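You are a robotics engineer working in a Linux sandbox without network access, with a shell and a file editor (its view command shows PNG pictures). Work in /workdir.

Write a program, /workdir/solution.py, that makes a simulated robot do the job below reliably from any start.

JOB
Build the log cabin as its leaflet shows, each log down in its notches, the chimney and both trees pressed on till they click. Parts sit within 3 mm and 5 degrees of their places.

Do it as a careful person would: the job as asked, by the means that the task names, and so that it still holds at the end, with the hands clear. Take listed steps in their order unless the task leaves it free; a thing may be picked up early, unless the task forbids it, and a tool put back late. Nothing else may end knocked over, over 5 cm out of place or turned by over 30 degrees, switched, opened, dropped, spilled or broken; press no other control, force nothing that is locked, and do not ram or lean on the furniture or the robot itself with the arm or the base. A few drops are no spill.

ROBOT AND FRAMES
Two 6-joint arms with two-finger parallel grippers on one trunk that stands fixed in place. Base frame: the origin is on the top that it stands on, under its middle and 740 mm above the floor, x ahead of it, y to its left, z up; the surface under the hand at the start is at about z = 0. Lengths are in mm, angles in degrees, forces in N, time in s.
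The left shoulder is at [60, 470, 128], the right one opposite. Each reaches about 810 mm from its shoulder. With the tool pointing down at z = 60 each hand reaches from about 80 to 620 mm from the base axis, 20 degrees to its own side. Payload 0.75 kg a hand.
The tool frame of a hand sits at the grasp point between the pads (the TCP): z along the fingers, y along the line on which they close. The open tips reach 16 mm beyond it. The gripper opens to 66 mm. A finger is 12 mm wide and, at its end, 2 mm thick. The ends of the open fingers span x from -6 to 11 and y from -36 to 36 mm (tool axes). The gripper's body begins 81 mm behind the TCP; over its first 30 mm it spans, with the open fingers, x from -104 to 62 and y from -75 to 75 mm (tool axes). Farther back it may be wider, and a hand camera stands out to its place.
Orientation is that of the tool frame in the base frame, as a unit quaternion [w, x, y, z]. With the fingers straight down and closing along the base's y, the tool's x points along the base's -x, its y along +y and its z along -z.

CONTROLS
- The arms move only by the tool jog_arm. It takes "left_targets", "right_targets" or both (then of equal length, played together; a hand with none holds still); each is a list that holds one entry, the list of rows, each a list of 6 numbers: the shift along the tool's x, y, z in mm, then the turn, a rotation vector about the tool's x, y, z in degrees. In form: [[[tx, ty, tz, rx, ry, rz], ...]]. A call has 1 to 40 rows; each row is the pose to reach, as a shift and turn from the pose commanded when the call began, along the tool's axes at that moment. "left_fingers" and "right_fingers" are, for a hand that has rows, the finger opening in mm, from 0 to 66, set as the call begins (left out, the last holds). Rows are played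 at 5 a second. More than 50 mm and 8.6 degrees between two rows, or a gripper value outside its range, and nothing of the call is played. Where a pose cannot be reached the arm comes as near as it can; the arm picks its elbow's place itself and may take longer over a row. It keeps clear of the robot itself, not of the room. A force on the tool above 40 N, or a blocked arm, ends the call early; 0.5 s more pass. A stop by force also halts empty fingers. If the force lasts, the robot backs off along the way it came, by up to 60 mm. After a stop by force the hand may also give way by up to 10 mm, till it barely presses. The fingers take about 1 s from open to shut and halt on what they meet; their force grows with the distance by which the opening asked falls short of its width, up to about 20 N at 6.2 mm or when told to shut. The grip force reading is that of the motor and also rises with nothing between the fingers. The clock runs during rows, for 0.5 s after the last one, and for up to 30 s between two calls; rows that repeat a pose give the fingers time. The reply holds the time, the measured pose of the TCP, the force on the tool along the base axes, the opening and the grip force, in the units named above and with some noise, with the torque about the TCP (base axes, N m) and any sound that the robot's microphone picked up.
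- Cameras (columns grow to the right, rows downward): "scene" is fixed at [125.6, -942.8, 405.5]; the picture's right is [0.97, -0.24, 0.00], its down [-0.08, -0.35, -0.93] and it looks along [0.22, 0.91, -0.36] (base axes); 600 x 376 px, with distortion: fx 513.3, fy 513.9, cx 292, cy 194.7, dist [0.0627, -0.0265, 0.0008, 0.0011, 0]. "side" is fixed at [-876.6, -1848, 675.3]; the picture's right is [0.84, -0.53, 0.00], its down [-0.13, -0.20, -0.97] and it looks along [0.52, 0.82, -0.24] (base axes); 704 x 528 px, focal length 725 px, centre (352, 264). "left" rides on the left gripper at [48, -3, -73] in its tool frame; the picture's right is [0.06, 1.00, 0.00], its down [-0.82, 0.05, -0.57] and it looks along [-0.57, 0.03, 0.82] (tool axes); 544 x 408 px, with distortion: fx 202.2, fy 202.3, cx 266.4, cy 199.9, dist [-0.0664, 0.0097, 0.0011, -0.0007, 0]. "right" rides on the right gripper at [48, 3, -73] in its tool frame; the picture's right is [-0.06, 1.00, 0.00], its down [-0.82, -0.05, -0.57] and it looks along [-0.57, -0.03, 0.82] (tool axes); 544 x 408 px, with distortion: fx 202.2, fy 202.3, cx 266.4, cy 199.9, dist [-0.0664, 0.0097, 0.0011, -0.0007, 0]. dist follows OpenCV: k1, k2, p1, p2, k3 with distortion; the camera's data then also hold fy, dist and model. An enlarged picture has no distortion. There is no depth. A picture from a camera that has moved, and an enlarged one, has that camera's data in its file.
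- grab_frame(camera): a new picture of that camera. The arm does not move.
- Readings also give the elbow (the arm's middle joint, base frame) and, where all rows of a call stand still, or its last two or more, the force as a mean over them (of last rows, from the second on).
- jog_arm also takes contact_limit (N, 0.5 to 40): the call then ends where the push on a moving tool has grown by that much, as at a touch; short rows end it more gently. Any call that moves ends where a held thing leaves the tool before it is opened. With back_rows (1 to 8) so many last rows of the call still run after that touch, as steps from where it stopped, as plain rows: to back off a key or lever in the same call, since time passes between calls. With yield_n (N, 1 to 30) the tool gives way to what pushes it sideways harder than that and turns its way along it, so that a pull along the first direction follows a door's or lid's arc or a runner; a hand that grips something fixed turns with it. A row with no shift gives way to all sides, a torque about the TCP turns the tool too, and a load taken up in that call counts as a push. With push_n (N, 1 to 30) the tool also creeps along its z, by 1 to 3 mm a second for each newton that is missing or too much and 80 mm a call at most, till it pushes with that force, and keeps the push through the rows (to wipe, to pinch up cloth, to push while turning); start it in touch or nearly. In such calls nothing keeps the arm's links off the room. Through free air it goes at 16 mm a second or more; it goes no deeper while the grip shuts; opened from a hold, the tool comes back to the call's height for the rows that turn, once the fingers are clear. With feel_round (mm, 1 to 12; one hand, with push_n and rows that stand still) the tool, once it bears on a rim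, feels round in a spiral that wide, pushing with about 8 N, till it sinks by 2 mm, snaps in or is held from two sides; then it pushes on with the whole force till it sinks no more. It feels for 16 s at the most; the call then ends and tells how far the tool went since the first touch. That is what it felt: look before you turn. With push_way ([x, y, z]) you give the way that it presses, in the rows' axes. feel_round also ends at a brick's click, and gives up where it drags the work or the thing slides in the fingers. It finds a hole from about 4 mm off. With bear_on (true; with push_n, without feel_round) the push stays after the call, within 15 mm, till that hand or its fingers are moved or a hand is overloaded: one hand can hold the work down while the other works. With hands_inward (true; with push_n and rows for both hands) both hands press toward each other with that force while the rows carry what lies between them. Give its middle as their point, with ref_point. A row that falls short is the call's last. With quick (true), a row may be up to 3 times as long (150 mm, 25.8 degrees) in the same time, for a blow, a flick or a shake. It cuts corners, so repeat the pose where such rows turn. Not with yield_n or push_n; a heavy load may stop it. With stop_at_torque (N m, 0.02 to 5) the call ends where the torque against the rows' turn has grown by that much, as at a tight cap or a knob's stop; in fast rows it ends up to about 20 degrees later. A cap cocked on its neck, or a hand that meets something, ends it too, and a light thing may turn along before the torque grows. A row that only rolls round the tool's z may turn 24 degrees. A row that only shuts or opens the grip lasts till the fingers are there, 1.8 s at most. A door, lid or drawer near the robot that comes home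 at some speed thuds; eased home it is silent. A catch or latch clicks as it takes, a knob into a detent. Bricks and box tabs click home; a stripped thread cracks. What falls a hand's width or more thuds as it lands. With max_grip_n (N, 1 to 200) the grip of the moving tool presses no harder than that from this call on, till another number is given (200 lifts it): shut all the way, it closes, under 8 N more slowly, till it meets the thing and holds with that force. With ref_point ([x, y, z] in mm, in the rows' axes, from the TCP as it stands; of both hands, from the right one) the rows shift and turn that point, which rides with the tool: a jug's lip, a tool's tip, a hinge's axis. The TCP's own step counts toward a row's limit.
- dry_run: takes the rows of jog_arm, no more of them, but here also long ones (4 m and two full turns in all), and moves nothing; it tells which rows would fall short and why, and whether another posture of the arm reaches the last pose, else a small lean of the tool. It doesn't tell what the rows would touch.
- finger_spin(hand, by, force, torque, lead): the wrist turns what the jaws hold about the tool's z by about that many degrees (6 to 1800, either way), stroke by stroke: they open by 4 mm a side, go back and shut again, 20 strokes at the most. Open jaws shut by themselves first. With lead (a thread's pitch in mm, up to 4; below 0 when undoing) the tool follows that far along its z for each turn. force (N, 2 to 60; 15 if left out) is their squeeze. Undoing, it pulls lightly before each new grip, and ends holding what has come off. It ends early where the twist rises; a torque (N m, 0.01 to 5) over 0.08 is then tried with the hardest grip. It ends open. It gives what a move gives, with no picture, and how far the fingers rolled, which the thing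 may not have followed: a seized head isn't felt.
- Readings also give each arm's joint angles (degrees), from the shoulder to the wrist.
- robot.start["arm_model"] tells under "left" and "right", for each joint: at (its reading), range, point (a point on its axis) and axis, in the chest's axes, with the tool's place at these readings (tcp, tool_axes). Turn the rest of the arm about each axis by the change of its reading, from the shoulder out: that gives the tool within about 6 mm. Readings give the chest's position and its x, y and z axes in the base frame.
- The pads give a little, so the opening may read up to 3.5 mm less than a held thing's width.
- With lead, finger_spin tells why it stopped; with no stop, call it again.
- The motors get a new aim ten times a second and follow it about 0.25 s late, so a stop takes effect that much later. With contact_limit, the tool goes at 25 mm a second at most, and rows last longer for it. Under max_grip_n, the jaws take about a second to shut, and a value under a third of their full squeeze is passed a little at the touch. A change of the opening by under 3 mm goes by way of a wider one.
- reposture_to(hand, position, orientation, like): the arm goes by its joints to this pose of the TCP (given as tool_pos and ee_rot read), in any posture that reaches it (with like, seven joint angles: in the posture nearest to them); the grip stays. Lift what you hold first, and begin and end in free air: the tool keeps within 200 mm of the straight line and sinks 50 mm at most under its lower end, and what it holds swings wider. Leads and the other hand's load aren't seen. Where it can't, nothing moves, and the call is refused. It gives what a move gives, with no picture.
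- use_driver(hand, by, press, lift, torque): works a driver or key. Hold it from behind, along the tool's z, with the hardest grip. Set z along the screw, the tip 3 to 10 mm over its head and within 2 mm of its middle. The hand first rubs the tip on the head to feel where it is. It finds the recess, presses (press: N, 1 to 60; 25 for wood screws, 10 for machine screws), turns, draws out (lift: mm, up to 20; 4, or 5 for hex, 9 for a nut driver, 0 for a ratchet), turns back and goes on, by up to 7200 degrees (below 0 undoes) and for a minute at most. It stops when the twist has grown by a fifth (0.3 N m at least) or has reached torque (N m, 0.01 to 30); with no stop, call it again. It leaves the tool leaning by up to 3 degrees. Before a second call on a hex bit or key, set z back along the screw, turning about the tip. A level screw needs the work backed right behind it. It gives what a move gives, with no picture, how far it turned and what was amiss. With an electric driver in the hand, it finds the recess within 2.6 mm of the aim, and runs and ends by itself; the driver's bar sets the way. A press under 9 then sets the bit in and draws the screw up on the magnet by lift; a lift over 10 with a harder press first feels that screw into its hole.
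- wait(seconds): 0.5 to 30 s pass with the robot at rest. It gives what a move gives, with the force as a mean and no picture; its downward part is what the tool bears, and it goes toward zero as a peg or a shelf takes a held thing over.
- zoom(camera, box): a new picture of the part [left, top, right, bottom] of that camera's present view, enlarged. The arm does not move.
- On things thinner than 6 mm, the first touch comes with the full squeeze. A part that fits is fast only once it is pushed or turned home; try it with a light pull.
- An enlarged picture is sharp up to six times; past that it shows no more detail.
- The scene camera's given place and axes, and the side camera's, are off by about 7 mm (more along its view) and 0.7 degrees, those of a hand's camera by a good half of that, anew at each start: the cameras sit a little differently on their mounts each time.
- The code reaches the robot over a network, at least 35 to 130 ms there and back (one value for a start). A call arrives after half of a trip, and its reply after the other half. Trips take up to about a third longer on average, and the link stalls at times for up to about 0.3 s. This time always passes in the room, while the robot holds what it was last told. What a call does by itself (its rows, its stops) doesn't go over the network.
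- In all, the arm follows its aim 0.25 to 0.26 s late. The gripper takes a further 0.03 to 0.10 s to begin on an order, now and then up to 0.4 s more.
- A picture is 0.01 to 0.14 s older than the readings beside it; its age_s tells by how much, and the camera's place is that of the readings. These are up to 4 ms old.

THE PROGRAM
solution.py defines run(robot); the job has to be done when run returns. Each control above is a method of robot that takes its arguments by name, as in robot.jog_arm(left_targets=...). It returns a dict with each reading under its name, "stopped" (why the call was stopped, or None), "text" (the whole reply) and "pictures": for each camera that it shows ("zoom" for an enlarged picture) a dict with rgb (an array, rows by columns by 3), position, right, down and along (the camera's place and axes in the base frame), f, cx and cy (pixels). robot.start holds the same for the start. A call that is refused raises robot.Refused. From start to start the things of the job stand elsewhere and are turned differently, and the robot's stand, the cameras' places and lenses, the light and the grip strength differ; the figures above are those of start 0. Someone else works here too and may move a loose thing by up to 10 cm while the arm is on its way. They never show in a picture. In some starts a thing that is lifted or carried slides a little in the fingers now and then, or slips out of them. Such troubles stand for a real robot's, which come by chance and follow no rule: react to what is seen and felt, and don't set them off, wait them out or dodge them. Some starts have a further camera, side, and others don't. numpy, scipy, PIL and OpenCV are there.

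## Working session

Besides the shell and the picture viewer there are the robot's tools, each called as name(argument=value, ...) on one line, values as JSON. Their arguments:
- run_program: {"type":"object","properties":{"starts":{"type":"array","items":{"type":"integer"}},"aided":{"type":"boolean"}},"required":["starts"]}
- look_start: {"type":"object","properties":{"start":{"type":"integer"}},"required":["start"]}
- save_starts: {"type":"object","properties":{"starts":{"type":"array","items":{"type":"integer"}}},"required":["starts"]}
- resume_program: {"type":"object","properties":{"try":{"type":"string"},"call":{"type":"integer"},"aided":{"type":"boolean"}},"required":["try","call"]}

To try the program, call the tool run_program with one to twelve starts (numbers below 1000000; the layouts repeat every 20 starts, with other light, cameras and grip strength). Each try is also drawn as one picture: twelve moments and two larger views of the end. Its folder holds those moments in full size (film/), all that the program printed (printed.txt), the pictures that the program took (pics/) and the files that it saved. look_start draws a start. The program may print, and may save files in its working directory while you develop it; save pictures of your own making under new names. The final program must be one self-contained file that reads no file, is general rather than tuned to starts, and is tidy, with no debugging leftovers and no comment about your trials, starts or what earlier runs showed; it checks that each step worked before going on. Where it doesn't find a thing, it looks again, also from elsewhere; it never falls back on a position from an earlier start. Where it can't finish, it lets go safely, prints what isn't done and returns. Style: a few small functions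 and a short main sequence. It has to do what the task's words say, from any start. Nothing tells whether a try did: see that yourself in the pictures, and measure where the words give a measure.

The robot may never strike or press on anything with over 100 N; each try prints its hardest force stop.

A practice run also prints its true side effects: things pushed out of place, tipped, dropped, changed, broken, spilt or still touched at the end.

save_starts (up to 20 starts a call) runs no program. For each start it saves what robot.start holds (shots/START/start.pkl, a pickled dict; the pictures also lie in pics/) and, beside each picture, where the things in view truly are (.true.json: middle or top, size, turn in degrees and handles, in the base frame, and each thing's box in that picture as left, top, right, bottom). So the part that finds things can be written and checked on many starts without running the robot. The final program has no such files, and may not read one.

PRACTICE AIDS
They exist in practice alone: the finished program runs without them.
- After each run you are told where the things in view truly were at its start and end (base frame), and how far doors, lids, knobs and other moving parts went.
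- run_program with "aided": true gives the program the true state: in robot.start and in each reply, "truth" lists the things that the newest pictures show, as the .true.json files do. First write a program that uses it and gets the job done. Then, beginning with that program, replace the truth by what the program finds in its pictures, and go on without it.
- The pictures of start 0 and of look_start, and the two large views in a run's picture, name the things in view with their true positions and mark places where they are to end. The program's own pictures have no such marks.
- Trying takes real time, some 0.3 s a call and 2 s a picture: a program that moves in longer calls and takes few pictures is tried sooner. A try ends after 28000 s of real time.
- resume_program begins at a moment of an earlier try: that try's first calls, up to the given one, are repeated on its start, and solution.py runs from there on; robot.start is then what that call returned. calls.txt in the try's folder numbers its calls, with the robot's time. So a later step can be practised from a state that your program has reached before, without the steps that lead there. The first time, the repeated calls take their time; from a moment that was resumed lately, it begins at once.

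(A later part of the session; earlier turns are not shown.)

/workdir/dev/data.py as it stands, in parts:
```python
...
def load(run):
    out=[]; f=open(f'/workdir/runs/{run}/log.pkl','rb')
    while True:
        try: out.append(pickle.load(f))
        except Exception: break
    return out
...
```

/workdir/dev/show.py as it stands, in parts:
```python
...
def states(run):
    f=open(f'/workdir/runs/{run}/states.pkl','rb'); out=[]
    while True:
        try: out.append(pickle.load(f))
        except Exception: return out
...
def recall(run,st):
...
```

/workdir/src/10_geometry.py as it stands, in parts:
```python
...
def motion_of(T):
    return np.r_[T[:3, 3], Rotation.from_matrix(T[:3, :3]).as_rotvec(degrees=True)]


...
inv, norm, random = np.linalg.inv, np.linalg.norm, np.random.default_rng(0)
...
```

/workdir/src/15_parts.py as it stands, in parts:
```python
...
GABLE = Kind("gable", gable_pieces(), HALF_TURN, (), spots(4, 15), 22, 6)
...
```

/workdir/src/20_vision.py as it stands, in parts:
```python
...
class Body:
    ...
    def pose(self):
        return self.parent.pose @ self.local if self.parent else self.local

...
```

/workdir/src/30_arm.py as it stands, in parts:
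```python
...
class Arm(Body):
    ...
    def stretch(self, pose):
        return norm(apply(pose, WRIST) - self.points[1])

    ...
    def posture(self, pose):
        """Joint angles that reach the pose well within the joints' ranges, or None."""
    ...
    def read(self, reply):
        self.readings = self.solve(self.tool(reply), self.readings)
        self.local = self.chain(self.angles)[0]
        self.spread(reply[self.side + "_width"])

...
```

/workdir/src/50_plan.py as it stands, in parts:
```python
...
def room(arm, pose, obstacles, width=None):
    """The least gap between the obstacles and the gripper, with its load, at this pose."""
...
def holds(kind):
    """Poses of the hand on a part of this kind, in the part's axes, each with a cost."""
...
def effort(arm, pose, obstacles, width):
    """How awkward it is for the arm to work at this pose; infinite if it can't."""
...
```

```bash
cd /workdir && cat src/30_arm.py src/40_bench.py
```

```text
# ---------------------------------------------------------------- the arms

DOWN = turn(y=180)
PAD = 6  # the middle of the pads lies this far beyond the TCP
WRIST, REACH = (0, 0, -200), 586
FINGER_TIP = np.vstack([box((-1.4, 7.9), (0, 1.5), (15.4,)), box((-12.4, 16.6), (2.3, 17), (-22.6,))])
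FINGER_ROOT = np.vstack([box((-14, 18), (0.5, 18), (-20,)), box((-24, 29), (0.5, 24), (-34,)),
                         box((-28, 29), (0.5, 24), (-55,)), box((-22, 22), (0.5, 28), (-81,))])
PALM = [box((-26, 30), (-75, 75), (-115, -79)), box((-110, 36), (-30, 30), (-200, -90)),
        box((36, 66), (-20, 20), (-98, -64))]


class Interrupted(Exception):
    """A step did not go as planned and has to be taken up again."""


class Arm(Body):
    """One arm. Its pose is the true one of the hand; its moves allow for the sag and friction of the joints."""

    def __init__(self, robot, side):
        super().__init__()
        self.robot, self.side, self.sign = robot, side, 1 if side == "left" else -1
        model, chest = robot.start["arm_model"][side], np.array(robot.start["chest position"])
        used = norm(model["axis"], axis=1) > 0.5
        self.zero, self.limits = np.array(model["at"])[used], np.array(model["range"])[used]
        self.points, self.axes = np.array(model["point"])[used] + chest, unit(np.array(model["axis"])[used])
        self.home = frame(model["tcp"] + chest, *model["tool_axes"])
        picture = robot.start["pictures"][side]
        mount = frame(*(picture[key] for key in ("position", "right", "down", "along")))
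        self.camera = Body(None, inv(self.tool(robot.start)) @ mount, self)
        self.colours = palette(picture["rgb"])
        self.tips = [Body(Shape([(FINGER, FINGER_TIP * [1, s, 1])], 1.5), parent=self) for s in (-1, 1)]
        self.roots = [Body(Shape([(FINGER, FINGER_ROOT * [1, s, 1])], 10), parent=self) for s in (-1, 1)]
        self.palm = Body(Shape([(FINGER, corners) for corners in PALM], 15), parent=self)
        self.other = self.load = None
        self.readings = self.last_seen = self.zero  # the joint angles as read, now and at the last picture
        self.bias = np.zeros((2, 6))  # true angles less those read: a steady share, and one that changes with posture
        self.lag = self.play(self.zero)[0]  # commanded angles less those read
        self.heading = np.zeros(6)  # the way each joint last turned
        self.read(robot.start)

    @property
    def angles(self):
        return self.readings + self.bias.sum(0)

    @property
    def gripper(self):
        return [body for body in (*self.tips, *self.roots, self.palm, self.load) if body]

    def twists(self):
        return np.tile(hinges(*self.chain(self.angles)[1:]), (2, 1))

    def nudge(self, errors):
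        self.bias = self.bias + np.reshape(errors, (2, 6))
        self.local = self.chain(self.angles)[0]

    def tool(self, reply):
        T = shift(*reply[self.side + "_tool_pos"])
        T[:3, :3] = Rotation.from_quat(np.roll(reply[self.side + "_ee_rot"], -1)).as_matrix()
        return T

    def chain(self, angles):
        """The tool's pose and the joints' points and axes at these angles."""
        T, points, axes = np.eye(4), [], []
        for point, axis, change in zip(self.points, self.axes, angles - self.zero):
            points.append(apply(T, point))
            axes.append(T[:3, :3] @ axis)
            joint = turn(*axis * change)
            joint[:3, 3] = point - joint[:3, :3] @ point
            T = T @ joint
        return T @ self.home, np.array(points), np.array(axes)

    def solve(self, pose, angles):
        for _ in range(30):
            T, points, axes = self.chain(angles)
            miss = np.r_[pose[:3, 3] - T[:3, 3], motion_of(pose @ inv(T))[3:]]
            if abs(miss).max() < 0.005:
                break
            step = np.linalg.solve(np.c_[np.radians(np.cross(axes, T[:3, 3] - points)), axes].T, miss)
            angles = angles + step * min(1, 25 / abs(step).max())
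        return angles

    def stretch(self, pose):
        return norm(apply(pose, WRIST) - self.points[1])

    def raised(self, pose, height):
        """The pose moved up to at least this height, and drawn in as far as the arm's length asks."""
        pose = shift(z=max(height - pose[2, 3], 0)) @ pose
        x, y, z = apply(pose, WRIST) - self.points[1]
        excess = max(1 - np.sqrt(max(REACH ** 2 - z ** 2, 1e4)) / np.hypot(x, y), 0)
        return shift(-x * excess, -y * excess) @ pose

    def posture(self, pose):
        """Joint angles that reach the pose well within the joints' ranges, or None."""
        if not 170 < self.stretch(pose) < REACH + 1:
            return None
        x, y, _ = apply(pose, WRIST) - self.points[0]
        bearing = np.degrees(np.arctan2(y, x))
        roll = (yaw_of(pose @ turn(z=90)) - 90 - bearing + 180) % 360 - 180
        angles = self.solve(pose, np.array([-self.sign * bearing, 0, 100, 0, 70, self.sign * roll]))
        angles[5] = (angles[5] + 180) % 360 - 180
        inside = (angles > self.limits[:, 0] + 8).all() and (angles < self.limits[:, 1] - 8).all()
        reached = abs(between(self.chain(angles)[0], pose)).max() < 0.1
        return angles if inside and reached and angles[4] > 15 and angles[2] > 25 else None

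    def read(self, reply):
        self.readings = self.solve(self.tool(reply), self.readings)
        self.local = self.chain(self.angles)[0]
        self.spread(reply[self.side + "_width"])

    def spread(self, width):
        self.width = width
        for finger, s in zip(self.tips + self.roots, (-1, 1, -1, 1)):
            finger.local = shift(y=s * width / 2)

    def view(self, picture):
        return View(picture, self.camera, self.gripper + self.other.gripper, self.colours)

    def picture(self, body=None):
        """A new view, enlarged round the body if one is given."""
        if body is None:
            return self.view(self.robot.grab_frame(camera=self.side)["pictures"][self.side])
        wide, target = self.view(self.robot.start["pictures"][self.side]), apply(body.pose, body.shape.middle)
        half = wide.size / wide.size[0] * np.clip(wide.K[0, 0] * (60 + body.shape.radius) / norm(target - wide.eye), 50, 240)
        middle = wide.project([target])[0].clip(half, wide.size - half)
        reply = self.robot.zoom(camera=self.side, box=[int(edge) for edge in (*middle - half, *middle + half)])
        return self.view(reply["pictures"]["zoom"])

    def play(self, angles):
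        """The middle and half the width of each joint's dead band, as command less reading."""
        _, points, axes = self.chain(angles)
        lever = np.cross(axes[1], points[1] - points[2])[2] / 1000
        return (np.array([0, -0.6 - 3.3 * lever, -0.27, 0, 0, 0]),
                np.array([0.15, max(0.8 + 1.6 * lever, 0.5), 0.39, 0.2, 0.34, 0.17]))

    def row(self, angles, heading):
        """The row that brings joints that turn this way to these true angles."""
        sag, half = self.play(angles)
        aim = angles - self.bias.sum(0) + sag + heading * half
        return between(self.chain(self.readings + self.lag)[0], self.chain(aim)[0])

    def follow(self, path, fingers=None, trust=0.0):
        """Go through a list of true joint angles, one a row.

        trust is the share of what the move falls short by that later moves make up for; 0 if it may end in touch.
        """
        for first in range(0, len(path), 36):
            goals, rows = np.array(path[first:first + 36]), []
            still = abs(goals - self.angles).max(0) < 0.08
            for before, goal in zip([self.angles, *goals], goals):
                self.heading = np.where(still | (goal == before), self.heading, np.sign(goal - before))
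                rows = rows or [self.row(self.angles, np.where(still, 1, 0.8) * self.heading)]
                rows.append(self.row(goal, self.heading))
            self.jog(rows + rows[-1:], fingers)
        self.lag = self.lag - trust * (path[-1] - self.angles)

    def jog(self, rows, fingers=None, **options):
        if fingers is not None:
            options[self.side + "_fingers"] = float(np.clip(fingers, 0, 66))
        command = self.chain(self.readings + self.lag)[0] @ motion(rows[-1])
        reply = self.robot.jog_arm(**{self.side + "_targets": [np.asarray(rows, float).tolist()]}, **options)
        self.read(reply)
        trouble = reply["stopped"] or ("the arm fell short" if "out of reach" in reply["text"] else None)
        if trouble or "push_n" in options:
            self.lag, self.heading = self.play(self.readings)[0], np.zeros(6)
        else:
            self.lag = self.solve(command, self.readings) - self.readings
        if trouble and "push_n" not in options:
            raise Interrupted(trouble)
        return reply

    def reaches(self, pose, width):
        """Whether the hand keeps clear of the arm's own foot at this pose and opening."""
        if not self.cramped(pose):
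            return True
        if abs(self.width - width) > 1:
            self.grip(width)
        nearer = shift(*3 * unit((self.points[0] - pose[:3, 3]) * [1, 1, 0])) @ pose
        rows = [self.row(self.solve(shift(z=z) @ nearer, self.posture(pose)), 0).tolist() for z in (60, -3)]
        return "short" not in self.robot.dry_run(**{self.side + "_targets": [rows]})["text"]

    def cramped(self, pose):
        return norm(pose[:2, 3] - self.points[0, :2]) < 185

    def grip(self, width):
        self.jog(np.zeros((1, 6)), width)

    def paced(self, corners, step):
        """Rows along a list of joint angles, at most step mm apart and slower at both ends."""
        fine = np.vstack([np.linspace(a, b, 2 + int(abs(b - a).max() / 4))[:-1] for a, b in zip(corners, corners[1:])]
                         + [corners[-1]])
        poses = [self.chain(angles)[0] for angles in fine]
        moves = np.array([between(a, b) for a, b in zip(poses, poses[1:])])
        gone = np.r_[0, np.maximum(norm(moves[:, :3], axis=1) / step, norm(moves[:, 3:], axis=1) / 6).cumsum()]
        ramp = np.arange(1, int(gone[-1] + min(gone[-1], 2)) + 2)
        marks = np.minimum(np.minimum(ramp, ramp[::-1]), 3).cumsum()
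        return np.column_stack([np.interp(marks / marks[-1] * gone[-1], gone, column) for column in fine.T])

    def line(self, start, end):
        """Joint angles along the straight way from one set of angles to a pose."""
        origin, corners = self.chain(start)[0], [start]
        way = between(origin, end)
        for share in np.linspace(0, 1, 2 + int(norm(way[:3]) / 8))[1:]:
            corners.append(self.solve(origin @ motion(way * share), corners[-1]))
        return corners

    def move(self, pose, fingers=None, step=15, trust=0.0):
        self.follow(self.paced(self.line(self.angles, pose), step), fingers, trust)

    def rise(self, height, step=15):
        self.move(self.raised(self.pose, self.pose[2, 3] + height), step=step)

    def is_at(self, pose, within):
        body = self.load or self.tips[0]
        aside, above = misfit(body, pose @ body.local)
        return aside < within and abs(above) < 1 + within

    def settle(self, pose, within, tries=3):
        """Come down to the pose, each joint always from the same side, till the readings show the hand there."""
        for _ in range(tries):
            if not self.is_at(pose, within):
                goal = self.solve(pose, self.angles)
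                top = self.solve(shift(z=6) @ pose, goal)
                back = top - np.where(abs(goal - top) > 0.12, np.sign(goal - top), 1) * [0.2, 0, 0.3, 0.4, 0.3, 0.5]
                self.follow([back, back, (back + top) / 2, top, (top + goal) / 2, goal], trust=0.7)
                dev('  settle', pose[:3, 3] - self.pose[:3, 3], norm(between(self.pose, pose)[3:]))  #DEV


# ---------------------------------------------------------------- what is where

STEADY_BIAS, PASSING_BIAS = (1.2, 0.8, 0.8, 3, 2.5, 4), np.full(6, 0.25)  # degrees at each joint
MOUNT_SLACK = (4, 4, 5, 0.4, 0.4, 0.4)
DRIFT = np.array([0.15, 0.15, 0.1, 0.02, 0.02, 0.1])  # of a part, from one picture to the next


class Part(Body):
    """A part of the kit. It lies loose, or rides on a hand or on the base."""

    def __init__(self, kind, pose=np.eye(4)):
        super().__init__(kind.shape, pose)
        self.kind, self.found = kind, False


class Seat(Body):
    """The place that the leaflet gives to a part."""

    def __init__(self, kind, local, parent):
        super().__init__(kind.shape, local, parent)
        self.kind, self.part = kind, None


class Bench:
    """All that the pictures have shown of the hands, the base and the parts."""

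    def __init__(self, robot):
        self.arms = left, right = Arm(robot, "left"), Arm(robot, "right")
        left.other, right.other = right, left
        self.base, self.parts = Part(BASE), [Part(kind) for kind, _ in LEAFLET]
        self.seats = [Seat(kind, place, self.base) for kind, place in LEAFLET]
        self.belief = Belief({**dict.fromkeys(self.arms, np.r_[STEADY_BIAS, PASSING_BIAS]),
                              **dict.fromkeys([left.camera, right.camera], MOUNT_SLACK),
                              **dict.fromkeys([self.base] + self.parts, np.zeros(6))})
        for arm in self.arms:
            fit = Fit(arm.view(robot.start["pictures"][arm.side]), arm.tips, self.belief)
            dev('mount', arm.side, arm.camera.local[:3, 3], fit.support(*arm.tips))  #DEV

    @property
    def known(self):
        return [part for part in [self.base] + self.parts if part.found and (self.base.found or not part.rides_on(self.base))]

    @property
    def standing(self):
        return [part for part in self.known if part.parent not in self.arms]

    @property
    def missing(self):
        return [part for part in self.parts if not part.found]

    def look(self, arm, target=None):
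        """Take a picture, enlarged round the target if there is one, and correct hands and parts by it."""
        for moved in self.arms:
            kept = np.exp(-abs(moved.readings - moved.last_seen).max() / 50)
            self.belief.loosen(moved, np.kron([0, np.sqrt(1.005 - kept ** 2)], PASSING_BIAS), np.repeat([1, kept], 6))
            moved.nudge(moved.bias * [[0], [kept - 1]])
            moved.last_seen = moved.readings
        for part in self.known:
            self.belief.loosen(part, DRIFT * ([1, 1, 0, 0, 0, 1] if part is self.base else 1))
        pose = arm.pose  #DEV
        fit = Fit(arm.picture(target), self.known or arm.tips, self.belief)
        if self.base.found: dev('look', arm.side, between(pose, arm.pose), 'base', fit.support(self.base), int(fit.seen(self.base)), 'all', fit.support(*self.known), int(fit.seen(*self.known)), 'surprise', int(getattr(fit, 'surprise', 0)), *[f'{b.kind.name}:{fit.support(b):.2f}' for b in self.known if fit.seen(b) > 60 and fit.support(b) < .6], state=(self, [fit.view], arm.load))  #DEV
        return fit

    def confirm(self, fit, part, slack):
        """Whether the picture bears the part out, where it was or within the slack of that."""
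        if fit.seen(part) < 60 or fit.support(part) > 0.7:
            return True
        before = self.belief.snapshot()
        self.belief.loosen(part, slack)
        pose = part.pose  #DEV
        support = Fit(fit.view, [part], self.belief, self.known).support(part)
        dev('CONFIRM', part.kind.name, fit.support(part), int(fit.seen(part)), support, between(pose, part.pose))  #DEV
        if support > max(0.65, fit.support(part) + 0.12):
            return True
        restore(before)
        return fit.support(part) > 0.5

    def recognise(self, kind, patch, rests, slack):
        """How well a part of this kind explains the patch, from 0 to 1, and that part."""
        pose = lay(kind, patch, rests)
        if patch.score(kind.shape, pose[None])[0] < -0.3 or patch.share_on(Part(kind, pose)) < 0.5:
            return 0, None
        support, part = self.way_round(kind, pose, patch.view, slack)
        return support * min(patch.share_on(part) + 0.05, 1), part

    def way_round(self, kind, pose, view, slack):
        """The support and the part for that way round near the pose which the view bears out best."""
        trials = []
        for variant in kind.nearly:
            part = Part(kind, pose @ variant)
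            fit = Fit(view, [part], Belief({part: slack}), self.known)
            trials.append((fit.seen(part) * (fit.support(part) - 0.5), fit.support(part), part))
        if len(trials) > 1: dev('  ways', kind.name, np.array([t[:2] for t in trials]))  #DEV
        return max(trials, key=itemgetter(0))[1:]

    def admit(self, part, pose, view, slack):
        part.put(pose)
        part.found = True
        self.belief.loosen(part, (150, 150, *slack, 45), 0)
        Fit(view, [part], self.belief, self.known, (12, 6, 0))

    def discover(self, arm, view):
        """Take note of the missing parts that show whole in the view."""
        for colour, patch in patches(view, self.known, {part.shape.colour for part in self.missing}):
            if patch.whole and in_work_area(patch.at_height(20)):
                kinds = dict.fromkeys(kind for kind, _ in LEAFLET if kind.shape.colour == colour)
                quality, like = max((self.recognise(kind, patch, [shift(z=FLOOR) @ kind.upright], (4, 4, 4, 0.5, 0.5, 3))
                                     for kind in kinds), key=itemgetter(0))
                if like: dev('found', like.kind.name, quality, motion_of(like.pose))  #DEV
                for part in [part for part in self.missing if quality > 0.7 and part.kind is like.kind][:1]:
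                    if len(part.kind.nearly) > 1:
                        like = self.way_round(part.kind, like.pose, arm.picture(like), (2, 2, 2, 0.5, 0.5, 1))[1]
                    self.admit(part, shift(*like.pose[:2, 3], FLOOR) @ turn(z=yaw_of(like.pose)) @ part.kind.upright, view, (2, 0.1, 0.1))

    def find_base(self, view):
        for _, patch in islice(patches(view, self.known, [GRASS]), 1):
            quality, like = self.recognise(BASE, patch, [BASE.upright], (10, 10, 10, 3, 3, 5))
            dev('base', quality)  #DEV
            if quality > 0.75:
                self.admit(self.base, shift(*like.pose[:2, 3]) @ turn(z=yaw_of(like.pose)), view, (0, 0, 0))
```

```bash
cd /workdir && cat src/50_plan.py src/60_task.py
```

```text
# ---------------------------------------------------------------- planning moves

FAR = 20  # gaps beyond this many mm don't matter


def gap(a, b):
    """About how far apart two bodies are."""
    A, B = a.pose, b.pose
    p, q = apply(A, a.shape.corners), apply(B, b.shape.corners)
    if max((p.min(0) - q.max(0)).max(), (q.min(0) - p.max(0)).max()) > FAR:
        return FAR
    T = inv(A) @ B
    return min(FAR, a.shape.distance(apply(T, b.shape.cloud)).min(), b.shape.distance(apply(inv(T), a.shape.cloud)).min())


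def room(arm, pose, obstacles, width=None):
    """The least gap between the obstacles and the gripper, with its load, at this pose."""
    hand, present = Body(None, pose), arm.width
    arm.spread(width or present)
    bodies = [Body(body.shape, body.local, hand) for body in arm.gripper]
    arm.spread(present)
    palm_height = apply(pose, arm.palm.shape.corners)[:, 2].min() - 2 * FLOOR
    return min(palm_height, *(gap(body, obstacle) for body in bodies for obstacle in obstacles))


def travel(bench, arm, pose, fingers=None):
    """Go to the pose, passing over what is in the way."""
    start, end = arm.pose, arm.posture(pose)
    if end is None:
        raise Interrupted("a pose is out of reach")
    obstacles, width = bench.standing + arm.other.gripper, max(arm.width, fingers or 0)
    wanted = min(FAR, room(arm, start, obstacles, width), room(arm, pose, obstacles, width)) - 1.5
    for height in np.arange(min(start[2, 3], pose[2, 3]), 400, 20):
        first, last = arm.line(arm.angles, arm.raised(start, height)), arm.line(end, arm.raised(pose, height))[::-1]
        way = arm.paced([first[-1], last[0]], 20)
        if all(room(arm, arm.chain(angles)[0], obstacles, width) > min(FAR - 1, wanted + 5 * min(i, len(way) - 1 - i))
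               for i, angles in enumerate(way)):
            dev('travel', arm.side, pose[:3, 3], 'height', height)  #DEV
            return arm.follow(arm.paced(first + last, 30 if arm.load else 40), fingers, trust=1)
    raise Interrupted("there is no free way")


def lookout(arm, x, y, z):
    return arm.raised(shift(x, y, z) @ DOWN, z)


def park(bench, arm):
    """Take the free hand out of the other's way."""
    if arm.pose[1, 3] * arm.sign < 280 or arm.pose[2, 3] < 200:
        travel(bench, arm, lookout(arm, 280, 340 * arm.sign, 290))


def watch(bench, arm):
    """Put the free hand where its camera sees the cabin from a front corner."""
    sight = turn(z=-40 * arm.sign) @ turn(y=27)
    pose = sight @ turn(y=-73) @ DOWN
    pose[:3, 3] = apply(bench.base.pose, (0, 10, 70)) - 350 * sight[:3, 0] - pose[:3, :3] @ arm.camera.local[:3, 3]
    if norm(arm.pose[:3, 3] - pose[:3, 3]) > 40:
        travel(bench, arm, pose, 66)


def holds(kind):
    """Poses of the hand on a part of this kind, in the part's axes, each with a cost."""
    tip = FINGER_TIP[FINGER_TIP[:, 2] > 0]
    for grip, lean, flip in product(kind.grips, range(-50, 51, 10), (0, 180)):
        hand = turn(y=lean) @ DOWN @ turn(z=flip)
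        pad, end = apply(hand, (tip[:, 0].mean(), 0, PAD)), apply(hand, tip)
        yield grip @ shift(-pad[0], 0, -end[:, 2].min()) @ hand, (lean / 20) ** 2 + abs(grip[0, 3]) / 10 + 150 * (1 - grip[2, 2])


def effort(arm, pose, obstacles, width):
    """How awkward it is for the arm to work at this pose; infinite if it can't."""
    angles, above = arm.posture(pose), shift(z=30) @ pose
    if angles is None or arm.stretch(above) > REACH:
        return np.inf
    free = min(room(arm, pose, obstacles, width), room(arm, above, obstacles, width))
    return np.inf if free < 0.5 else overreach(arm, above) + (angles[5] / 120) ** 4 + (angles[3] / 60) ** 2 + 20 / free ** 2


def overreach(arm, pose):
    return (max(arm.stretch(pose) - 545, 0) / 20) ** 2


def across(bench, arm, part):
    """Whether the part lies on the other arm's side of the base."""
    return (bench.base.pose[1, 3] - part.pose[1, 3]) * arm.sign > 80


def opening(arm, part):
    return part.kind.width + (8 if arm.cramped(part.pose) else 14)


def plan(bench, part, seat):
    """The arm, the way round to take the part and the hold on it that best serve to bring it to its seat."""
    kind, others = part.kind, [body for body in bench.standing if body is not part]
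    ways = [part.pose @ variant for variant in kind.alike if (part.pose @ variant)[2, 2] > 0.5]
    options = [(cost + overreach(arm, shift(z=30) @ seat.pose @ hold), cost + 10 * across(bench, arm, part), arm, hold)
               for arm in bench.arms for hold, cost in holds(kind)]
    best = np.inf, None
    for least, cost, arm, hold in sorted(options, key=itemgetter(0)):
        picks = sorted((way for way in ways if arm.stretch(way @ hold) < REACH), key=lambda way: -(way @ hold)[:3, 0] @ (seat.pose @ hold)[:3, 0])
        if least < best[0] and picks:
            cost += effort(arm, seat.pose @ hold, others, kind.width + 8)
            for way in picks[::1 + len(picks) // 8]:
                if cost < best[0]:
                    total = cost + effort(arm, way @ hold, others, opening(arm, part))
                    if total < best[0] and arm.reaches(way @ hold, opening(arm, part)):
                        best = total, (arm, way, hold)
    if best[1] is None:
        raise Interrupted(f"no hand can take the {kind.name} as it lies")
    dev('PLAN', kind.name, best[0], best[1][0].side, 'hold', best[1][2][:3, 3], 'z', (seat.pose @ best[1][2])[:3, 2], 'x', (seat.pose @ best[1][2])[:3, 0], best[1][0].posture(best[1][1] @ best[1][2]).round(), best[1][0].posture(seat.pose @ best[1][2]).round())  #DEV
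    return best[1]


# ---------------------------------------------------------------- the steps

GRIPPED = np.array([1.5, 0.5, 1.5, 3, 1.5, 0.7])  # how far a part may shift and turn as the fingers shut
SLID = np.array([4, 0.2, 3, 1, 4, 0.3])  # and how far on its way
NUDGED = np.array([5, 5, 4, 4, 4, 4])
LOOKOUTS = [(300, 130, 270), (280, 340, 300), (410, 340, 270), (400, 130, 270), (220, 230, 270), (340, 460, 300)]


def search(bench):
    """Look from one place after another till the base and all parts are found."""
    for arm, (x, y, z) in [*product(bench.arms, LOOKOUTS[:3]), *product(bench.arms[::-1], LOOKOUTS[3:])]:
        if (bench.missing or not bench.base.found) and not arm.load:
            park(bench, arm.other)
            travel(bench, arm, lookout(arm, x, 35 + y * arm.sign, z), 66)
            view = bench.look(arm).view
            if not bench.base.found:
                bench.find_base(view)
            if bench.base.found:
                bench.discover(arm, view)


def require(bench, fit, part, slack):
    """Give the step up unless the picture bears the part out."""
    if not bench.confirm(fit, part, slack):
        part.found = part.parent in bench.arms
        raise Interrupted(f"the {part.kind.name} is not where it was")


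def fetch(bench, seat):
    """Pick up a part for the seat."""
    parts = [part for part in bench.standing if part.kind is seat.kind and all(part is not s.part for s in bench.seats)]
    if not parts or not bench.base.found:
        raise Interrupted(f"no {seat.kind.name if bench.base.found else 'base'} is to be seen")
    part = min(parts, key=lambda part: norm(part.pose[:3, 3] - seat.pose[:3, 3]))
    arm, way, hold = plan(bench, part, seat)
    part.put(way)
    watch(bench, arm.other)
    above = apply(way, part.shape.corners)[:, 2].max() - (way @ hold)[2, 3] + 24
    travel(bench, arm, arm.raised(way @ hold, (way @ hold)[2, 3] + above + 40), opening(arm, part))
    require(bench, bench.look(arm), part, NUDGED)
    arm.move(arm.raised(part.pose @ hold, (part.pose @ hold)[2, 3] + above), trust=1)
    require(bench, bench.look(arm), part, NUDGED)
    arm.move(shift(z=2) @ part.pose @ hold, step=10)
    require(bench, bench.look(arm), part, NUDGED)
    arm.settle(part.pose @ hold, 1.3)
    arm.grip(0)
    dev('GRIPPED', arm.width, between(part.pose @ hold, arm.pose))  #DEV
    if not -6 < arm.width - part.kind.width < 3:
        arm.grip(opening(arm, part))
        part.found = False
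        raise Interrupted(f"the fingers missed the {seat.kind.name}")
    x, _, z, _, pitch, _ = motion_of(inv(arm.pose) @ part.pose @ hold)
    arm.load, part.parent, part.local = part, arm, motion([x, 0, z, 0, pitch, 0]) @ inv(hold)
    bench.belief.loosen(part, GRIPPED, 0)
    arm.rise(25)
    return arm


def inspect(bench, arm, part, slack):
    """Measure the part and the cabin with both hands' cameras."""
    bench.belief.loosen(part, slack)
    before = part.local  #DEV
    for looker, target in [(arm.other, part), (arm, None)]:
        fit = bench.look(looker, target)
        require(bench, fit, bench.base, NUDGED * [1, 1, 0, 0, 0, 0.5])
        require(bench, fit, part, 2 * (SLID if arm.load else NUDGED))
    dev('inspect', between(before, part.local), 'doubt', bench.belief.doubt(part))  #DEV


def align(bench, arm, seat):
    """Bring the held part to just above where it would meet its seat."""
    part = arm.load

    def over(height):
        return shift(z=part.kind.depth + height) @ seat.pose @ inv(part.local)

    travel(bench, arm, over(25))
    inspect(bench, arm, part, SLID)
    arm.move(over(7), trust=1)
    for within in np.linspace(0.8, 1.4, 5):
        inspect(bench, arm, part, SLID / 4)
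        dev('OVER', between(over(3) @ part.local, part.pose))  #DEV
        if arm.is_at(over(3), within):
            return
        arm.settle(over(3), within - 0.1)


def lower(bench, arm, seat):
    """Bring the held part straight down, and tell whether it went home."""
    part = arm.load
    if part.kind.clicks:
        reply = arm.jog(np.zeros((10, 6)), push_n=12, feel_round=3, push_way=(-arm.pose[2, :3]).tolist())
        dev('PUSH', reply['stopped'], [l for l in reply['text'].split('\n') if not l.startswith((arm.other.side, 'chest'))])  #DEV
    else:
        arm.move(shift(z=seat.pose[2, 3] - part.pose[2, 3] - 2) @ arm.pose, step=5)
    inspect(bench, arm, part, SLID / 2)
    dev('DOWN', between(seat.pose, part.pose))  #DEV
    return part.pose[2, 3] - seat.pose[2, 3] < 2.5


def place(bench, arm, seat):
    """Set the held part into its seat and let go."""
    part = arm.load
    watch(bench, arm.other)
    align(bench, arm, seat)
    if not lower(bench, arm, seat):
        raise Interrupted(f"the {part.kind.name} did not go down")
    arm.grip(part.kind.width + 8)
    part.put(part.pose, bench.base)
    arm.load = None
    bench.belief.loosen(part, np.zeros(6), 0)
    arm.rise(apply(part.pose, part.shape.corners)[:, 2].max() - arm.pose[2, 3] + 40)
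    inspect(bench, arm, part, NUDGED / 3)
    dev('PLACED', part.kind.name, between(seat.pose, part.pose))  #DEV
    seat.part = part
    if part.kind is ROOF:
        bench.seats[-3].parent = part


def recover(bench):
    for arm in bench.arms:
        if arm.load and arm.width < arm.load.kind.width - 8:
            arm.load.put(arm.load.pose)
            arm.load.found, arm.load = False, None
        if arm.pose[2, 3] < 190:
            arm.rise(30)


def run(robot):
    bench = Bench(robot)
    for seat in bench.seats:
        for _ in range(4):
            try:
                search(bench)
                place(bench, next((arm for arm in bench.arms if arm.load), None) or fetch(bench, seat), seat)
                break
            except Interrupted as reason:
                dev('INTERRUPTED', reason)  #DEV
                recover(bench)
        else:
            return
```

```bash
cd /workdir && cat dev/ed.py dev/lib.py dev/show.py dev/data.py dev/rec.py dev/build.py dev/vis.py dev/mont.py
```

```text
def sub(f,a,b):
    f=__import__('glob').glob(f'/workdir/src/{f}*')[0]; s=open(f).read(); assert a in s,(f,a); open(f,'w').write(s.replace(a,b))
def cut(f,a,b,new):
    f=__import__('glob').glob(f'/workdir/src/{f}*')[0]; s=open(f).read(); i=s.index(a); j=s.index(b,i) if b else len(s); open(f,'w').write(s[:i]+new+s[j:])
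import glob,sys,time
sys.path.insert(0,'/workdir/dev')
for _f in sorted(glob.glob('/workdir/src/*.py')): exec(compile(open(_f).read(),_f,'exec'))
exec(open('/workdir/dev/vis.py').read())
KIND={'cabin base':(BASE,-15),'long log':(LONG_LOG,0),'short log':(SHORT_LOG,0),'gable':(GABLE,-15.5),'ridge pole':(POLE,0),'cabin door panel':(PANEL,0),'cabin roof':(ROOF,-37.2)}
def true_pose(t): return shift(*t['centre'])@turn(z=t['yaw'])@shift(z=KIND[t['name']][1])
def dec(r):
    r=dict(r); r['pictures']={k:dict(v,rgb=cv2.imdecode(v['rgb'],1)) for k,v in r.get('pictures',{}).items()}; return r
def _fmt(a):
    if isinstance(a, np.ndarray): return '[' + ' '.join(f'{x:.3g}' if abs(x) >= 1 else f'{x:.2f}'.replace('0.', '.') for x in a.ravel().round(2)) + ']'
    return f'{a:.2f}' if isinstance(a, (float, np.floating)) else str(a)
def dev(*a,state=None): print(*map(_fmt,a))
def true_bench(s):
    d,T=shot(s)
    class Rb: start=d
    b=Bench(Rb); b.base.local=true_pose(T[0]); b.parts=[Part(KIND[t['name']][0],true_pose(t)) for t in T[1:]]
    B=shift(*T[-1]['centre'][:2],9)@turn(z=T[-1]['yaw'])@shift(-60,5)
    b.parts+=[Part(TREE,B@shift(-125,-125)),Part(TREE,B@shift(-50,-125)),Part(CHIMNEY,B@shift(25,-125))]
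    for p in [b.base]+b.parts: p.found=True
    return b
# usage: show.py run n [n...]  -> overlays of the logged states with those call numbers
exec(open('/workdir/dev/lib.py').read())
KINDS={k.name:k for k,_ in LEAFLET}
def states(run):
    f=open(f'/workdir/runs/{run}/states.pkl','rb'); out=[]
    while True:
        try: out.append(pickle.load(f))
        except Exception: return out
_c={}
def recall(run,st):
    if run not in _c:
        _c.clear(); L=load(run)
        class Rb: start=dec(L[0][2])
        _c[run]=L,Bench(Rb)
    L,b=_c[run]; b.base.local=st['base']; b.base.found=True; b.belief.covariance=st['cov'].astype(float)
    for a,(pose,cam,w,col,bias,ra) in zip(b.arms,st['arms']): a.local,a.camera.local,a.colours,a.bias,a.readings,a.last_seen,a.load=pose,cam,col,bias,ra,ra,None; a.spread(w)
    for p,(name,pose,par,found) in zip(b.parts,st['parts']):
        p.put(pose); p.found=found
        if par=='base': p.put(pose,b.base)
        elif par: a=b.arms[par=='right']; p.put(pose,a); a.load=p
    for s,i in zip(b.seats,st['seats']): s.part=b.parts[i] if i>=0 else None
    views=[]
    for n,pose in st['views']:
        name,kw,r=L[n]; a=b.arms[kw['camera']=='right']; v=a.view(list(dec(r)['pictures'].values())[0]); v.n=n
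        views.append(v)
    return b,views,b.parts[st['part']] if st['part']>=0 else None
if __name__=='__main__' and sys.argv[0].endswith('show.py'):
    run=sys.argv[1]; S=states(run); ims=[]; raw='raw' in sys.argv
    for n in [int(x) for x in sys.argv[2:] if x.isdigit()]:
        st=[s for s in S if s['n']<=n][-1]; b,views,part=recall(run,st)
        for v in views:
            im=overlay(v,b.known,k=2,Outline=Outline) if not raw else cv2.resize(np.uint8(v.rgb[::-1,::-1,::-1]),None,fx=2,fy=2)
            cv2.putText(im,str(v.n),(5,30),0,1,(0,255,255),2); ims.append(im)
    mont(ims,2 if len(ims)<=4 else 3,'/tmp/m.png',0.7 if len(ims)<=4 else 0.55)
import pickle, cv2, json, numpy as np, glob
def load(run):
    out=[]; f=open(f'/workdir/runs/{run}/log.pkl','rb')
    while True:
        try: out.append(pickle.load(f))
        except Exception: break
    return out
def pics(run):
    "list of (call index, camera, picture, last readings, truth, is zoom)"
    out=[]; last=None
    for i,(name,kw,r) in enumerate(load(run)):
        if 'left_tool_pos' in r: last=r
        for k,v in r.get('pictures',{}).items():
            v=dict(v,rgb=cv2.imdecode(v['rgb'],1))
            out.append((i,kw.get('camera',k),v,last,r.get('truth'),k=='zoom'))
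    return out
def shot(s):
    d=pickle.load(open(f'/workdir/shots/{s}/start.pkl','rb'))
    return d, json.load(open(f'/workdir/shots/{s}/pics/000_scene.true.json'))['things']


# ---- development only
import pickle as _pickle, time as _time
class _Rec:
    def __init__(s, robot):
        s._r = robot; s.start = robot.start; s.Refused = robot.Refused; s.f = open('log.pkl', 'wb'); s.n = 0; s.t = 0
        s.txt = open('dev.txt', 'w'); s.states = open('states.pkl', 'wb'); s.truth = None
        s.put('start', {}, robot.start)
    def put(s, name, kw, r):
        for v in r.get('pictures', {}).values(): v['n'] = s.n
        q = dict(r); q['pictures'] = {k: dict(v, rgb=cv2.imencode('.png', v['rgb'])[1]) for k, v in r.get('pictures', {}).items()}
        _pickle.dump((name, kw, q), s.f); s.f.flush(); s.t = r.get('time_s', s.t); s.truth = r.get('truth') or s.truth
        if r.get('stopped'): dev('STOP', r['stopped'])
        for line in r['text'].split('\n'):
            if 'sound' in line or 'heard' in line: dev('SOUND', line)
    def __getattr__(s, name):
        def call(**kw):
            r = getattr(s._r, name)(**kw); s.n += 1; s.put(name, kw, r); return r
        return call
np.set_printoptions(precision=2, suppress=True, linewidth=200)
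def _fmt(a):
    if isinstance(a, np.ndarray): return '[' + ' '.join(f'{x:.3g}' if abs(x) >= 1 else f'{x:.2f}'.replace('0.', '.') for x in a.ravel().round(2)) + ']'
    return f'{a:.2f}' if isinstance(a, (float, np.floating)) else str(a)
def dev(*a, state=None):
    line = ' '.join([f'{REC.n:4d} {REC.t:4.0f}', *map(_fmt, a)]); print(line, file=REC.txt, flush=True)
    if a[0] in ('INTERRUPTED',): print(line[:150], flush=True)
    if state:
        bench, views, part = state
        _pickle.dump(dict(n=REC.n, base=bench.base.pose, part=bench.parts.index(part) if part in bench.parts else -1,
                          parts=[(p.kind.name, p.pose, 'base' if p.rides_on(bench.base) else next((a.side for a in bench.arms if a.load is p), None), p.found) for p in bench.parts], cov=bench.belief.covariance.astype('f4'),
                          seats=[bench.parts.index(s.part) if s.part else -1 for s in bench.seats],
                          arms=[(a.pose, a.camera.local, a.width, a.colours, a.bias, a.readings) for a in bench.arms],
                          views=[(v.n, v.camera.pose) for v in views]), REC.states); REC.states.flush()
_view_init = View.__init__
def _vi(self, picture, *a): _view_init(self, picture, *a); self.n = picture.get('n')
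View.__init__ = _vi
_run = run
def run(robot):
    global REC
    REC = _Rec(robot)
    _run(REC)
import glob,sys,re
src=''.join(open(f).read() for f in sorted(glob.glob('/workdir/src/*.py')))
if sys.argv[1:2]==['final']:
    src=''.join(l for l in src.splitlines(True) if not l.rstrip().endswith('#DEV'))
else:
    src+=''.join(open(f).read() for f in sys.argv[1:])+open('/workdir/dev/rec.py').read()
compile(src,'solution.py','exec'); open('/workdir/solution.py','w').write(src); print(src.count('\n'),'lines')
import sys; sys.path.insert(0,'/workdir/dev')
from data import *
from mont import mont
np.set_printoptions(precision=2,suppress=True,linewidth=200)
def overlay(view,bodies,k=2,reach=3,flip=True,allrim=False,Outline=None):
    Outline=Outline or globals()['Outline']
    im=cv2.resize(view.rgb.astype(np.uint8)[:,:,::-1],None,fx=k,fy=k,interpolation=cv2.INTER_CUBIC)
    def dot(p,c): cv2.circle(im,tuple(((p+.5)*k*16-8).astype(int)),12,c,-1,cv2.LINE_AA,4)
    if allrim:
        eye=view.camera.pose[:3,3]
        px=view.project(np.vstack([Outline.rim(b,0,eye) for b in bodies])[:,:3])
        for p in px[view.contains(px,0)]: dot(p,(255,200,0))
    o=Outline(view,bodies)
    if len(o.points): off,sc=o.search(1+2*o.tolerance); ok=((abs(off)<2*o.tolerance[:,None]+.3)&(sc>.25)).any(1)
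    else: ok=[]
    for p,g in zip(o.pixels,ok): dot(p,(0,255,0) if g else (0,0,255))
    return im[::-1,::-1].copy() if flip else im
import sys, cv2, numpy as np
def mont(ims, cols, out, scale=1.0):
    h=max(i.shape[0] for i in ims); w=max(i.shape[1] for i in ims)
    ims=[cv2.copyMakeBorder(i,0,h-i.shape[0],0,w-i.shape[1],cv2.BORDER_CONSTANT) for i in ims]
    while len(ims)%cols: ims.append(np.zeros_like(ims[0]))
    m=np.vstack([np.hstack(ims[i:i+cols]) for i in range(0,len(ims),cols)])
    if scale!=1: m=cv2.resize(m,None,fx=scale,fy=scale,interpolation=cv2.INTER_AREA if scale<1 else cv2.INTER_CUBIC)
    cv2.imwrite(out,m)
if __name__=='__main__':
    cols=int(sys.argv[1]); scale=float(sys.argv[2]); fs=sys.argv[3:]; flip=fs[0]=='flip'
    if flip: fs=fs[1:]
    ims=[cv2.imread(f) for f in fs]
    if flip: ims=[i[::-1,::-1].copy() for i in ims]
    for i,f in zip(ims,fs): cv2.putText(i,f.split('/')[-1][:-4],(3,14),0,.5,(0,255,255),1)
    mont(ims,cols,'/tmp/m.png',scale)
```

View /workdir/start0/pics/000_scene.png

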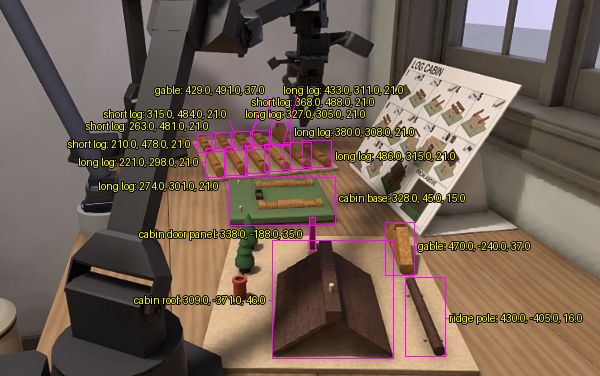

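```bash
cd /workdir && ls runs | tail -30; ls runs/013_start1; tail -30 runs/013_start1/dev.txt; python3 - <<'E'
import json
for t in json.load(open('shots/1/pics/000_scene.true.json'))['things']: print({k:v for k,v in t.items() if k!='box'})
E
```

```text
002_start0
003_start0
004_start0
005_start0
005_start20
006_start1
006_start2
006_start3
007_start1
008_start10
008_start11
008_start12
008_start13
008_start4
008_start5
008_start6
008_start7
008_start8
008_start9
009_start0
010_start0
011_start0
012_start0
012_start1
012_start2
013_start0
013_start1
calls.txt
dev.txt
film
film.png
log.pkl
pics
printed.txt
solution.py
states.pkl
 352  413 look right [.02 -.01 -.02 -.02 .00 .02] base 0.86 1037 all 0.88 1989 surprise 2
 353  413 look left [-.17 .12 .18 .00 -.01 -.05] base 0.99 430 all 0.85 1636 surprise 6 long log:0.00
 353  413 inspect [.06 .04 -.02 -.70 .37 -.04] doubt [.69 .26 .56 1.7 .26 .19]
 353  413 OVER [.13 -.56 4.76 -.66 .62 -.40]
 354  416   settle [-.38 .60 1.35] 0.32
 355  418   settle [-1.71 -.77 .43] 0.39
 356  420   settle [-.09 1.63 -1.69] 0.24
 357  420 look right [-.02 .02 .00 -.01 .00 .02] base 0.85 1100 all 0.86 2041 surprise 1
 358  420 look left [-.18 .06 -.06 -.04 .01 .04] base 1.00 447 all 0.85 1616 surprise 5 long log:0.00
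 358  420 inspect [-.13 -.01 .10 -.25 -.01 -.04] doubt [.65 .23 .56 1.5 .26 .19]
 358  420 OVER [1.69 .37 1.86 -.43 .07 -.10]
 359  423   settle [1.11 -.67 -.33] 0.18
 360  425   settle [-.76 -.15 1.63] 0.22
 361  427   settle [.52 -.47 .57] 0.18
 362  427 look right [.01 -.03 .06 -.00 .00 .01] base 0.85 1120 all 0.87 1951 surprise 1
 363  427 look left [.19 .10 -.35 .01 .01 -.03] base 1.00 293 all 0.85 1621 surprise 5 long log:0.00
 363  427 inspect [.20 .02 -.09 .25 -.19 .04] doubt [.67 .23 .57 1.43 .30 .19]
 363  427 OVER [-.40 -.55 -.38 .13 -.25 -.03]
 365  430 look right [.00 -.01 .02 -.00 .00 .01] base 0.83 1176 all 0.86 1955 surprise 0
 366  430 look left [-.05 .21 -.37 -.03 -.04 .02] base 0.99 361 all 0.84 1537 surprise 4 long log:0.00
 366  430 inspect [-.75 .00 -.15 -.01 -.31 -.01] doubt [.97 .23 .63 1.45 .42 .20]
 366  430 DOWN [-.61 -.16 -.15 .22 -.69 -.06]
 369  434 look right [.03 .03 .04 -.01 .00 .01] base 0.82 1186 all 0.83 2149 surprise 2
 370  434 look left [-.21 -.54 1.08 .15 .01 .01] base 0.98 375 all 0.86 2170 surprise 25 short log:0.43
 370  434 inspect [1.38 -.18 1.69 -.22 1 -.10] doubt [.27 .80 .57 .51 1.26 .21]
 370  434 PLACED long log [.45 -.61 -1.15 -.10 .55 -.08]
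 370  434 INTERRUPTED no hand can take the gable as it lies
 371  436 INTERRUPTED no hand can take the gable as it lies
 372  438 INTERRUPTED no hand can take the gable as it lies
 373  440 INTERRUPTED no hand can take the gable as it lies
{'name': 'cabin base', 'centre': [287.0, 36.0, 15.0], 'size': [220.0, 200.0, 30.0], 'yaw': -97.0, 'tilt': 0, 'foot_top_z': [0.0, 30.0]}
{'name': 'long log', 'centre': [209.0, 280.0, 21.0], 'size': [170.0, 22.0, 24.0], 'yaw': -87.0, 'tilt': 0, 'foot_top_z': [9.0, 33.0]}
{'name': 'long log', 'centre': [262.0, 283.0, 21.0], 'size': [170.0, 22.0, 24.0], 'yaw': -87.0, 'tilt': 0, 'foot_top_z': [9.0, 33.0]}
{'name': 'short log', 'centre': [199.0, 459.0, 21.0], 'size': [125.0, 22.0, 24.0], 'yaw': -87.0, 'tilt': 0, 'foot_top_z': [9.0, 33.0]}
{'name': 'short log', 'centre': [252.0, 463.0, 21.0], 'size': [125.0, 22.0, 24.0], 'yaw': -87.0, 'tilt': 0, 'foot_top_z': [9.0, 33.0]}
{'name': 'long log', 'centre': [315.0, 286.0, 21.0], 'size': [170.0, 22.0, 24.0], 'yaw': -87.0, 'tilt': 0, 'foot_top_z': [9.0, 33.0]}
{'name': 'long log', 'centre': [368.0, 289.0, 21.0], 'size': [170.0, 22.0, 24.0], 'yaw': -87.0, 'tilt': 0, 'foot_top_z': [9.0, 33.0]}
{'name': 'short log', 'centre': [304.0, 466.0, 21.0], 'size': [125.0, 22.0, 24.0], 'yaw': -87.0, 'tilt': 0, 'foot_top_z': [9.0, 33.0]}
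{'name': 'short log', 'centre': [357.0, 469.0, 21.0], 'size': [125.0, 22.0, 24.0], 'yaw': -87.0, 'tilt': 0, 'foot_top_z': [9.0, 33.0]}
{'name': 'long log', 'centre': [421.0, 292.0, 21.0], 'size': [170.0, 22.0, 24.0], 'yaw': -87.0, 'tilt': 0, 'foot_top_z': [9.0, 33.0]}
{'name': 'long log', 'centre': [474.0, 295.0, 21.0], 'size': [170.0, 22.0, 24.0], 'yaw': -87.0, 'tilt': 0, 'foot_top_z': [9.0, 33.0]}
{'name': 'gable', 'centre': [418.0, 472.0, 37.0], 'size': [125.0, 22.0, 55.0], 'yaw': -87.0, 'tilt': 0, 'foot_top_z': [9.0, 64.0]}
{'name': 'gable', 'centre': [453.0, -233.0, 37.0], 'size': [125.0, 22.0, 55.0], 'yaw': -94.0, 'tilt': 0, 'foot_top_z': [9.0, 64.0]}
{'name': 'ridge pole', 'centre': [440.0, -403.0, 16.0], 'size': [158.0, 14.0, 14.0], 'yaw': -94.0, 'tilt': 0, 'foot_top_z': [9.0, 23.0]}
{'name': 'cabin door panel', 'centre': [315.0, -203.0, 35.0], 'size': [34.0, 8.0, 52.0], 'yaw': -94.0, 'tilt': 0, 'foot_top_z': [9.0, 61.0]}
{'name': 'cabin roof', 'centre': [316.0, -388.0, 46.0], 'size': [180.0, 140.0, 74.0], 'yaw': -94.0, 'tilt': 0, 'foot_top_z': [9.0, 83.0]}
```

```bash
cd /workdir && cat > /tmp/p1.py <<'E'
import sys; sys.argv=['x']
exec(open('/workdir/dev/show.py').read())
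run='013_start1'; S=states(run); b,views,part=recall(run,S[-1])
for a in b.arms: a.reaches=lambda *a: True
for p in b.parts: print(p.kind.name,p.found,motion_of(p.pose), p.parent is b.base)
seat=b.seats[10]
parts=[p for p in b.standing if p.kind is GABLE]
part=min(parts,key=lambda part: norm(part.pose[:3,3]-seat.pose[:3,3]))
print(part.pose[:3,3], seat.pose[:3,3])
others=[x for x in b.standing if x is not part]
for arm in b.arms:
  for hold,cost in holds(GABLE):
    if cost<1.1:
        ways=[part.pose@v for v in GABLE.alike]
        print(arm.side,hold[:3,3],round(cost,2),'seat',arm.stretch(seat.pose@hold).round(),arm.posture(seat.pose@hold),room(arm,seat.pose@hold,others,30),'pick',[(arm.stretch(w@hold).round(),effort(arm,w@hold,others,36)) for w in ways])
E
OMP_NUM_THREADS=1 python3 /tmp/p1.py
```

```text
mount left [45.6 -1.55 -76.9] 1.00
mount right [45.5 5.12 -72.5] 1.00
long log True [273.77  36.07  54.36  -0.06  -0.3  -97.34] True
long log True [274.17  36.45  29.55  -0.93   0.72 -97.43] True
short log True [304.09 -27.78  41.74  -2.42   0.51  -7.92] True
short log True [318.77  90.91  41.92  -1.11   0.2   -6.77] True
long log True [348.51  26.26  30.41   0.17  -0.19 -97.04] True
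long log True [349.75  26.39  53.62   0.08   0.15 -96.8 ] True
short log True [319.05  91.19  65.45   0.35   0.1   -7.32] True
short log True [304.1  -27.57  65.7    0.03   0.62  -7.22] True
long log True [349.89  26.19  73.09   0.08   0.07 -97.69] True
long log True [273.23  36.8   76.85   0.39   0.49 -97.37] True
gable True [427.7  471.58  20.76  -0.14  -0.25  92.56] False
gable True [ 455.49 -238.92   20.83   -0.03   -0.09   85.14] False
ridge pole True [ 441.28 -408.73   14.86    0.01   -0.01   85.4 ] False
door True [ 317.   -207.65   36.15    0.18   -0.15  -95.85] False
roof True [ 315.91 -391.84    9.17   -0.04   -0.12  -94.8 ] False
chimney True [ 199.1  -347.27   10.22   -0.01   -0.     80.64] False
tree True [ 205.39 -272.1     9.05    0.08    0.04  128.47] False
tree True [ 211.61 -197.43    8.55    0.03    0.22  138.54] False
[ 455.49 -238.92   20.83] [318.71  91.93  90.  ]
left [ 1.    0.   21.17] 1.0 seat 450.0 [ 62.54  14.95  95.25 -18.99  59.53  63.42] 13.996258450233588 pick [(np.float64(874.0), inf), (np.float64(764.0), inf)]
left [-5.11  0.   18.95] 1.0 seat 446.0 [  63.25   14.48   96.4   -19.34   59.06 -115.54] 13.996258450233574 pick [(np.float64(879.0), inf), (np.float64(759.0), inf)]
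left [ 2.16  0.   20.54] 0.25 seat 473.0 [58.79 18.18 88.72 -8.45 67.1  54.34] 14.735323633690358 pick [(np.float64(846.0), inf), (np.float64(793.0), inf)]
left [-4.24  0.   19.41] 0.25 seat 468.0 [  59.47   17.51   89.97   -8.64   66.57 -124.84] 15.111451973606421 pick [(np.float64(851.0), inf), (np.float64(787.0), inf)]
left [ 3.25  0.   19.4 ] 0.0 seat 495.0 [55.3  22.42 81.76  0.03 75.85 47.96] 16.495662736260975 pick [(np.float64(817.0), inf), (np.float64(822.0), inf)]
left [-3.25  0.   19.4 ] 0.0 seat 491.0 [  55.92   21.58   83.09   -0.04   75.31 -131.4 ] 16.495662736260975 pick [(np.float64(822.0), inf), (np.float64(817.0), inf)]
left [ 4.24  0.   19.41] 0.25 seat 517.0 [52.17 27.44 74.24  7.09 85.52 43.83] 15.147306726696376 pick [(np.float64(787.0), inf), (np.float64(851.0), inf)]
left [-2.16  0.   20.54] 0.25 seat 513.0 [  52.72   26.46   75.63    7.1    84.98 -135.68] 15.147306726696376 pick [(np.float64(793.0), inf), (np.float64(846.0), inf)]
left [ 5.11  0.   18.95] 1.0 seat 537.0 [49.43 33.19 66.37 13.35 95.43 41.61] 14.127806762593764 pick [(np.float64(759.0), inf), (np.float64(879.0), inf)]
left [-1.    0.   21.17] 1.0 seat 534.0 [  49.91   32.08   67.84   13.41   94.91 -138.02] 13.753081308201354 pick [(np.float64(764.0), inf), (np.float64(874.0), inf)]
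right [ 1.    0.   21.17] 1.0 seat 626.0 None 13.996258450233588 pick [(np.float64(435.0), np.float64(0.3501540143613165)), (np.float64(510.0), np.float64(1.7289791031971122))]
right [-5.11  0.   18.95] 1.0 seat 624.0 None 13.996258450233574 pick [(np.float64(431.0), np.float64(0.7484644287275518)), (np.float64(513.0), np.float64(0.13023376989181445))]
right [ 2.16  0.   20.54] 0.25 seat 636.0 None 14.735323633690358 pick [(np.float64(453.0), np.float64(0.15646881546645014)), (np.float64(490.0), np.float64(1.496395398785429))]
right [-4.24  0.   19.41] 0.25 seat 634.0 None 15.111451973606421 pick [(np.float64(450.0), np.float64(0.9408287279064541)), (np.float64(493.0), np.float64(0.0947119092629487))]
right [ 3.25  0.   19.4 ] 0.0 seat 646.0 None 16.495662736260975 pick [(np.float64(473.0), np.float64(0.09258387170455706)), (np.float64(469.0), np.float64(1.2188879939676445))]
right [-3.25  0.   19.4 ] 0.0 seat 644.0 None 16.495662736260975 pick [(np.float64(469.0), np.float64(1.2188879939676465)), (np.float64(473.0), np.float64(0.09258387170455701))]
right [ 4.24  0.   19.41] 0.25 seat 656.0 None 15.147306726696376 pick [(np.float64(493.0), np.float64(0.09471190926294859)), (np.float64(450.0), np.float64(0.9408287279064557))]
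right [-2.16  0.   20.54] 0.25 seat 654.0 None 15.147306726696376 pick [(np.float64(490.0), np.float64(1.4963953987854266)), (np.float64(453.0), np.float64(0.1564688154664502))]
right [ 5.11  0.   18.95] 1.0 seat 666.0 None 14.127806762593764 pick [(np.float64(513.0), np.float64(0.1302337698918144)), (np.float64(431.0), np.float64(0.7484644287275516))]
right [-1.    0.   21.17] 1.0 seat 664.0 None 13.753081308201354 pick [(np.float64(510.0), np.float64(1.7289791031971122)), (np.float64(435.0), np.float64(0.35015401436131577))]
```

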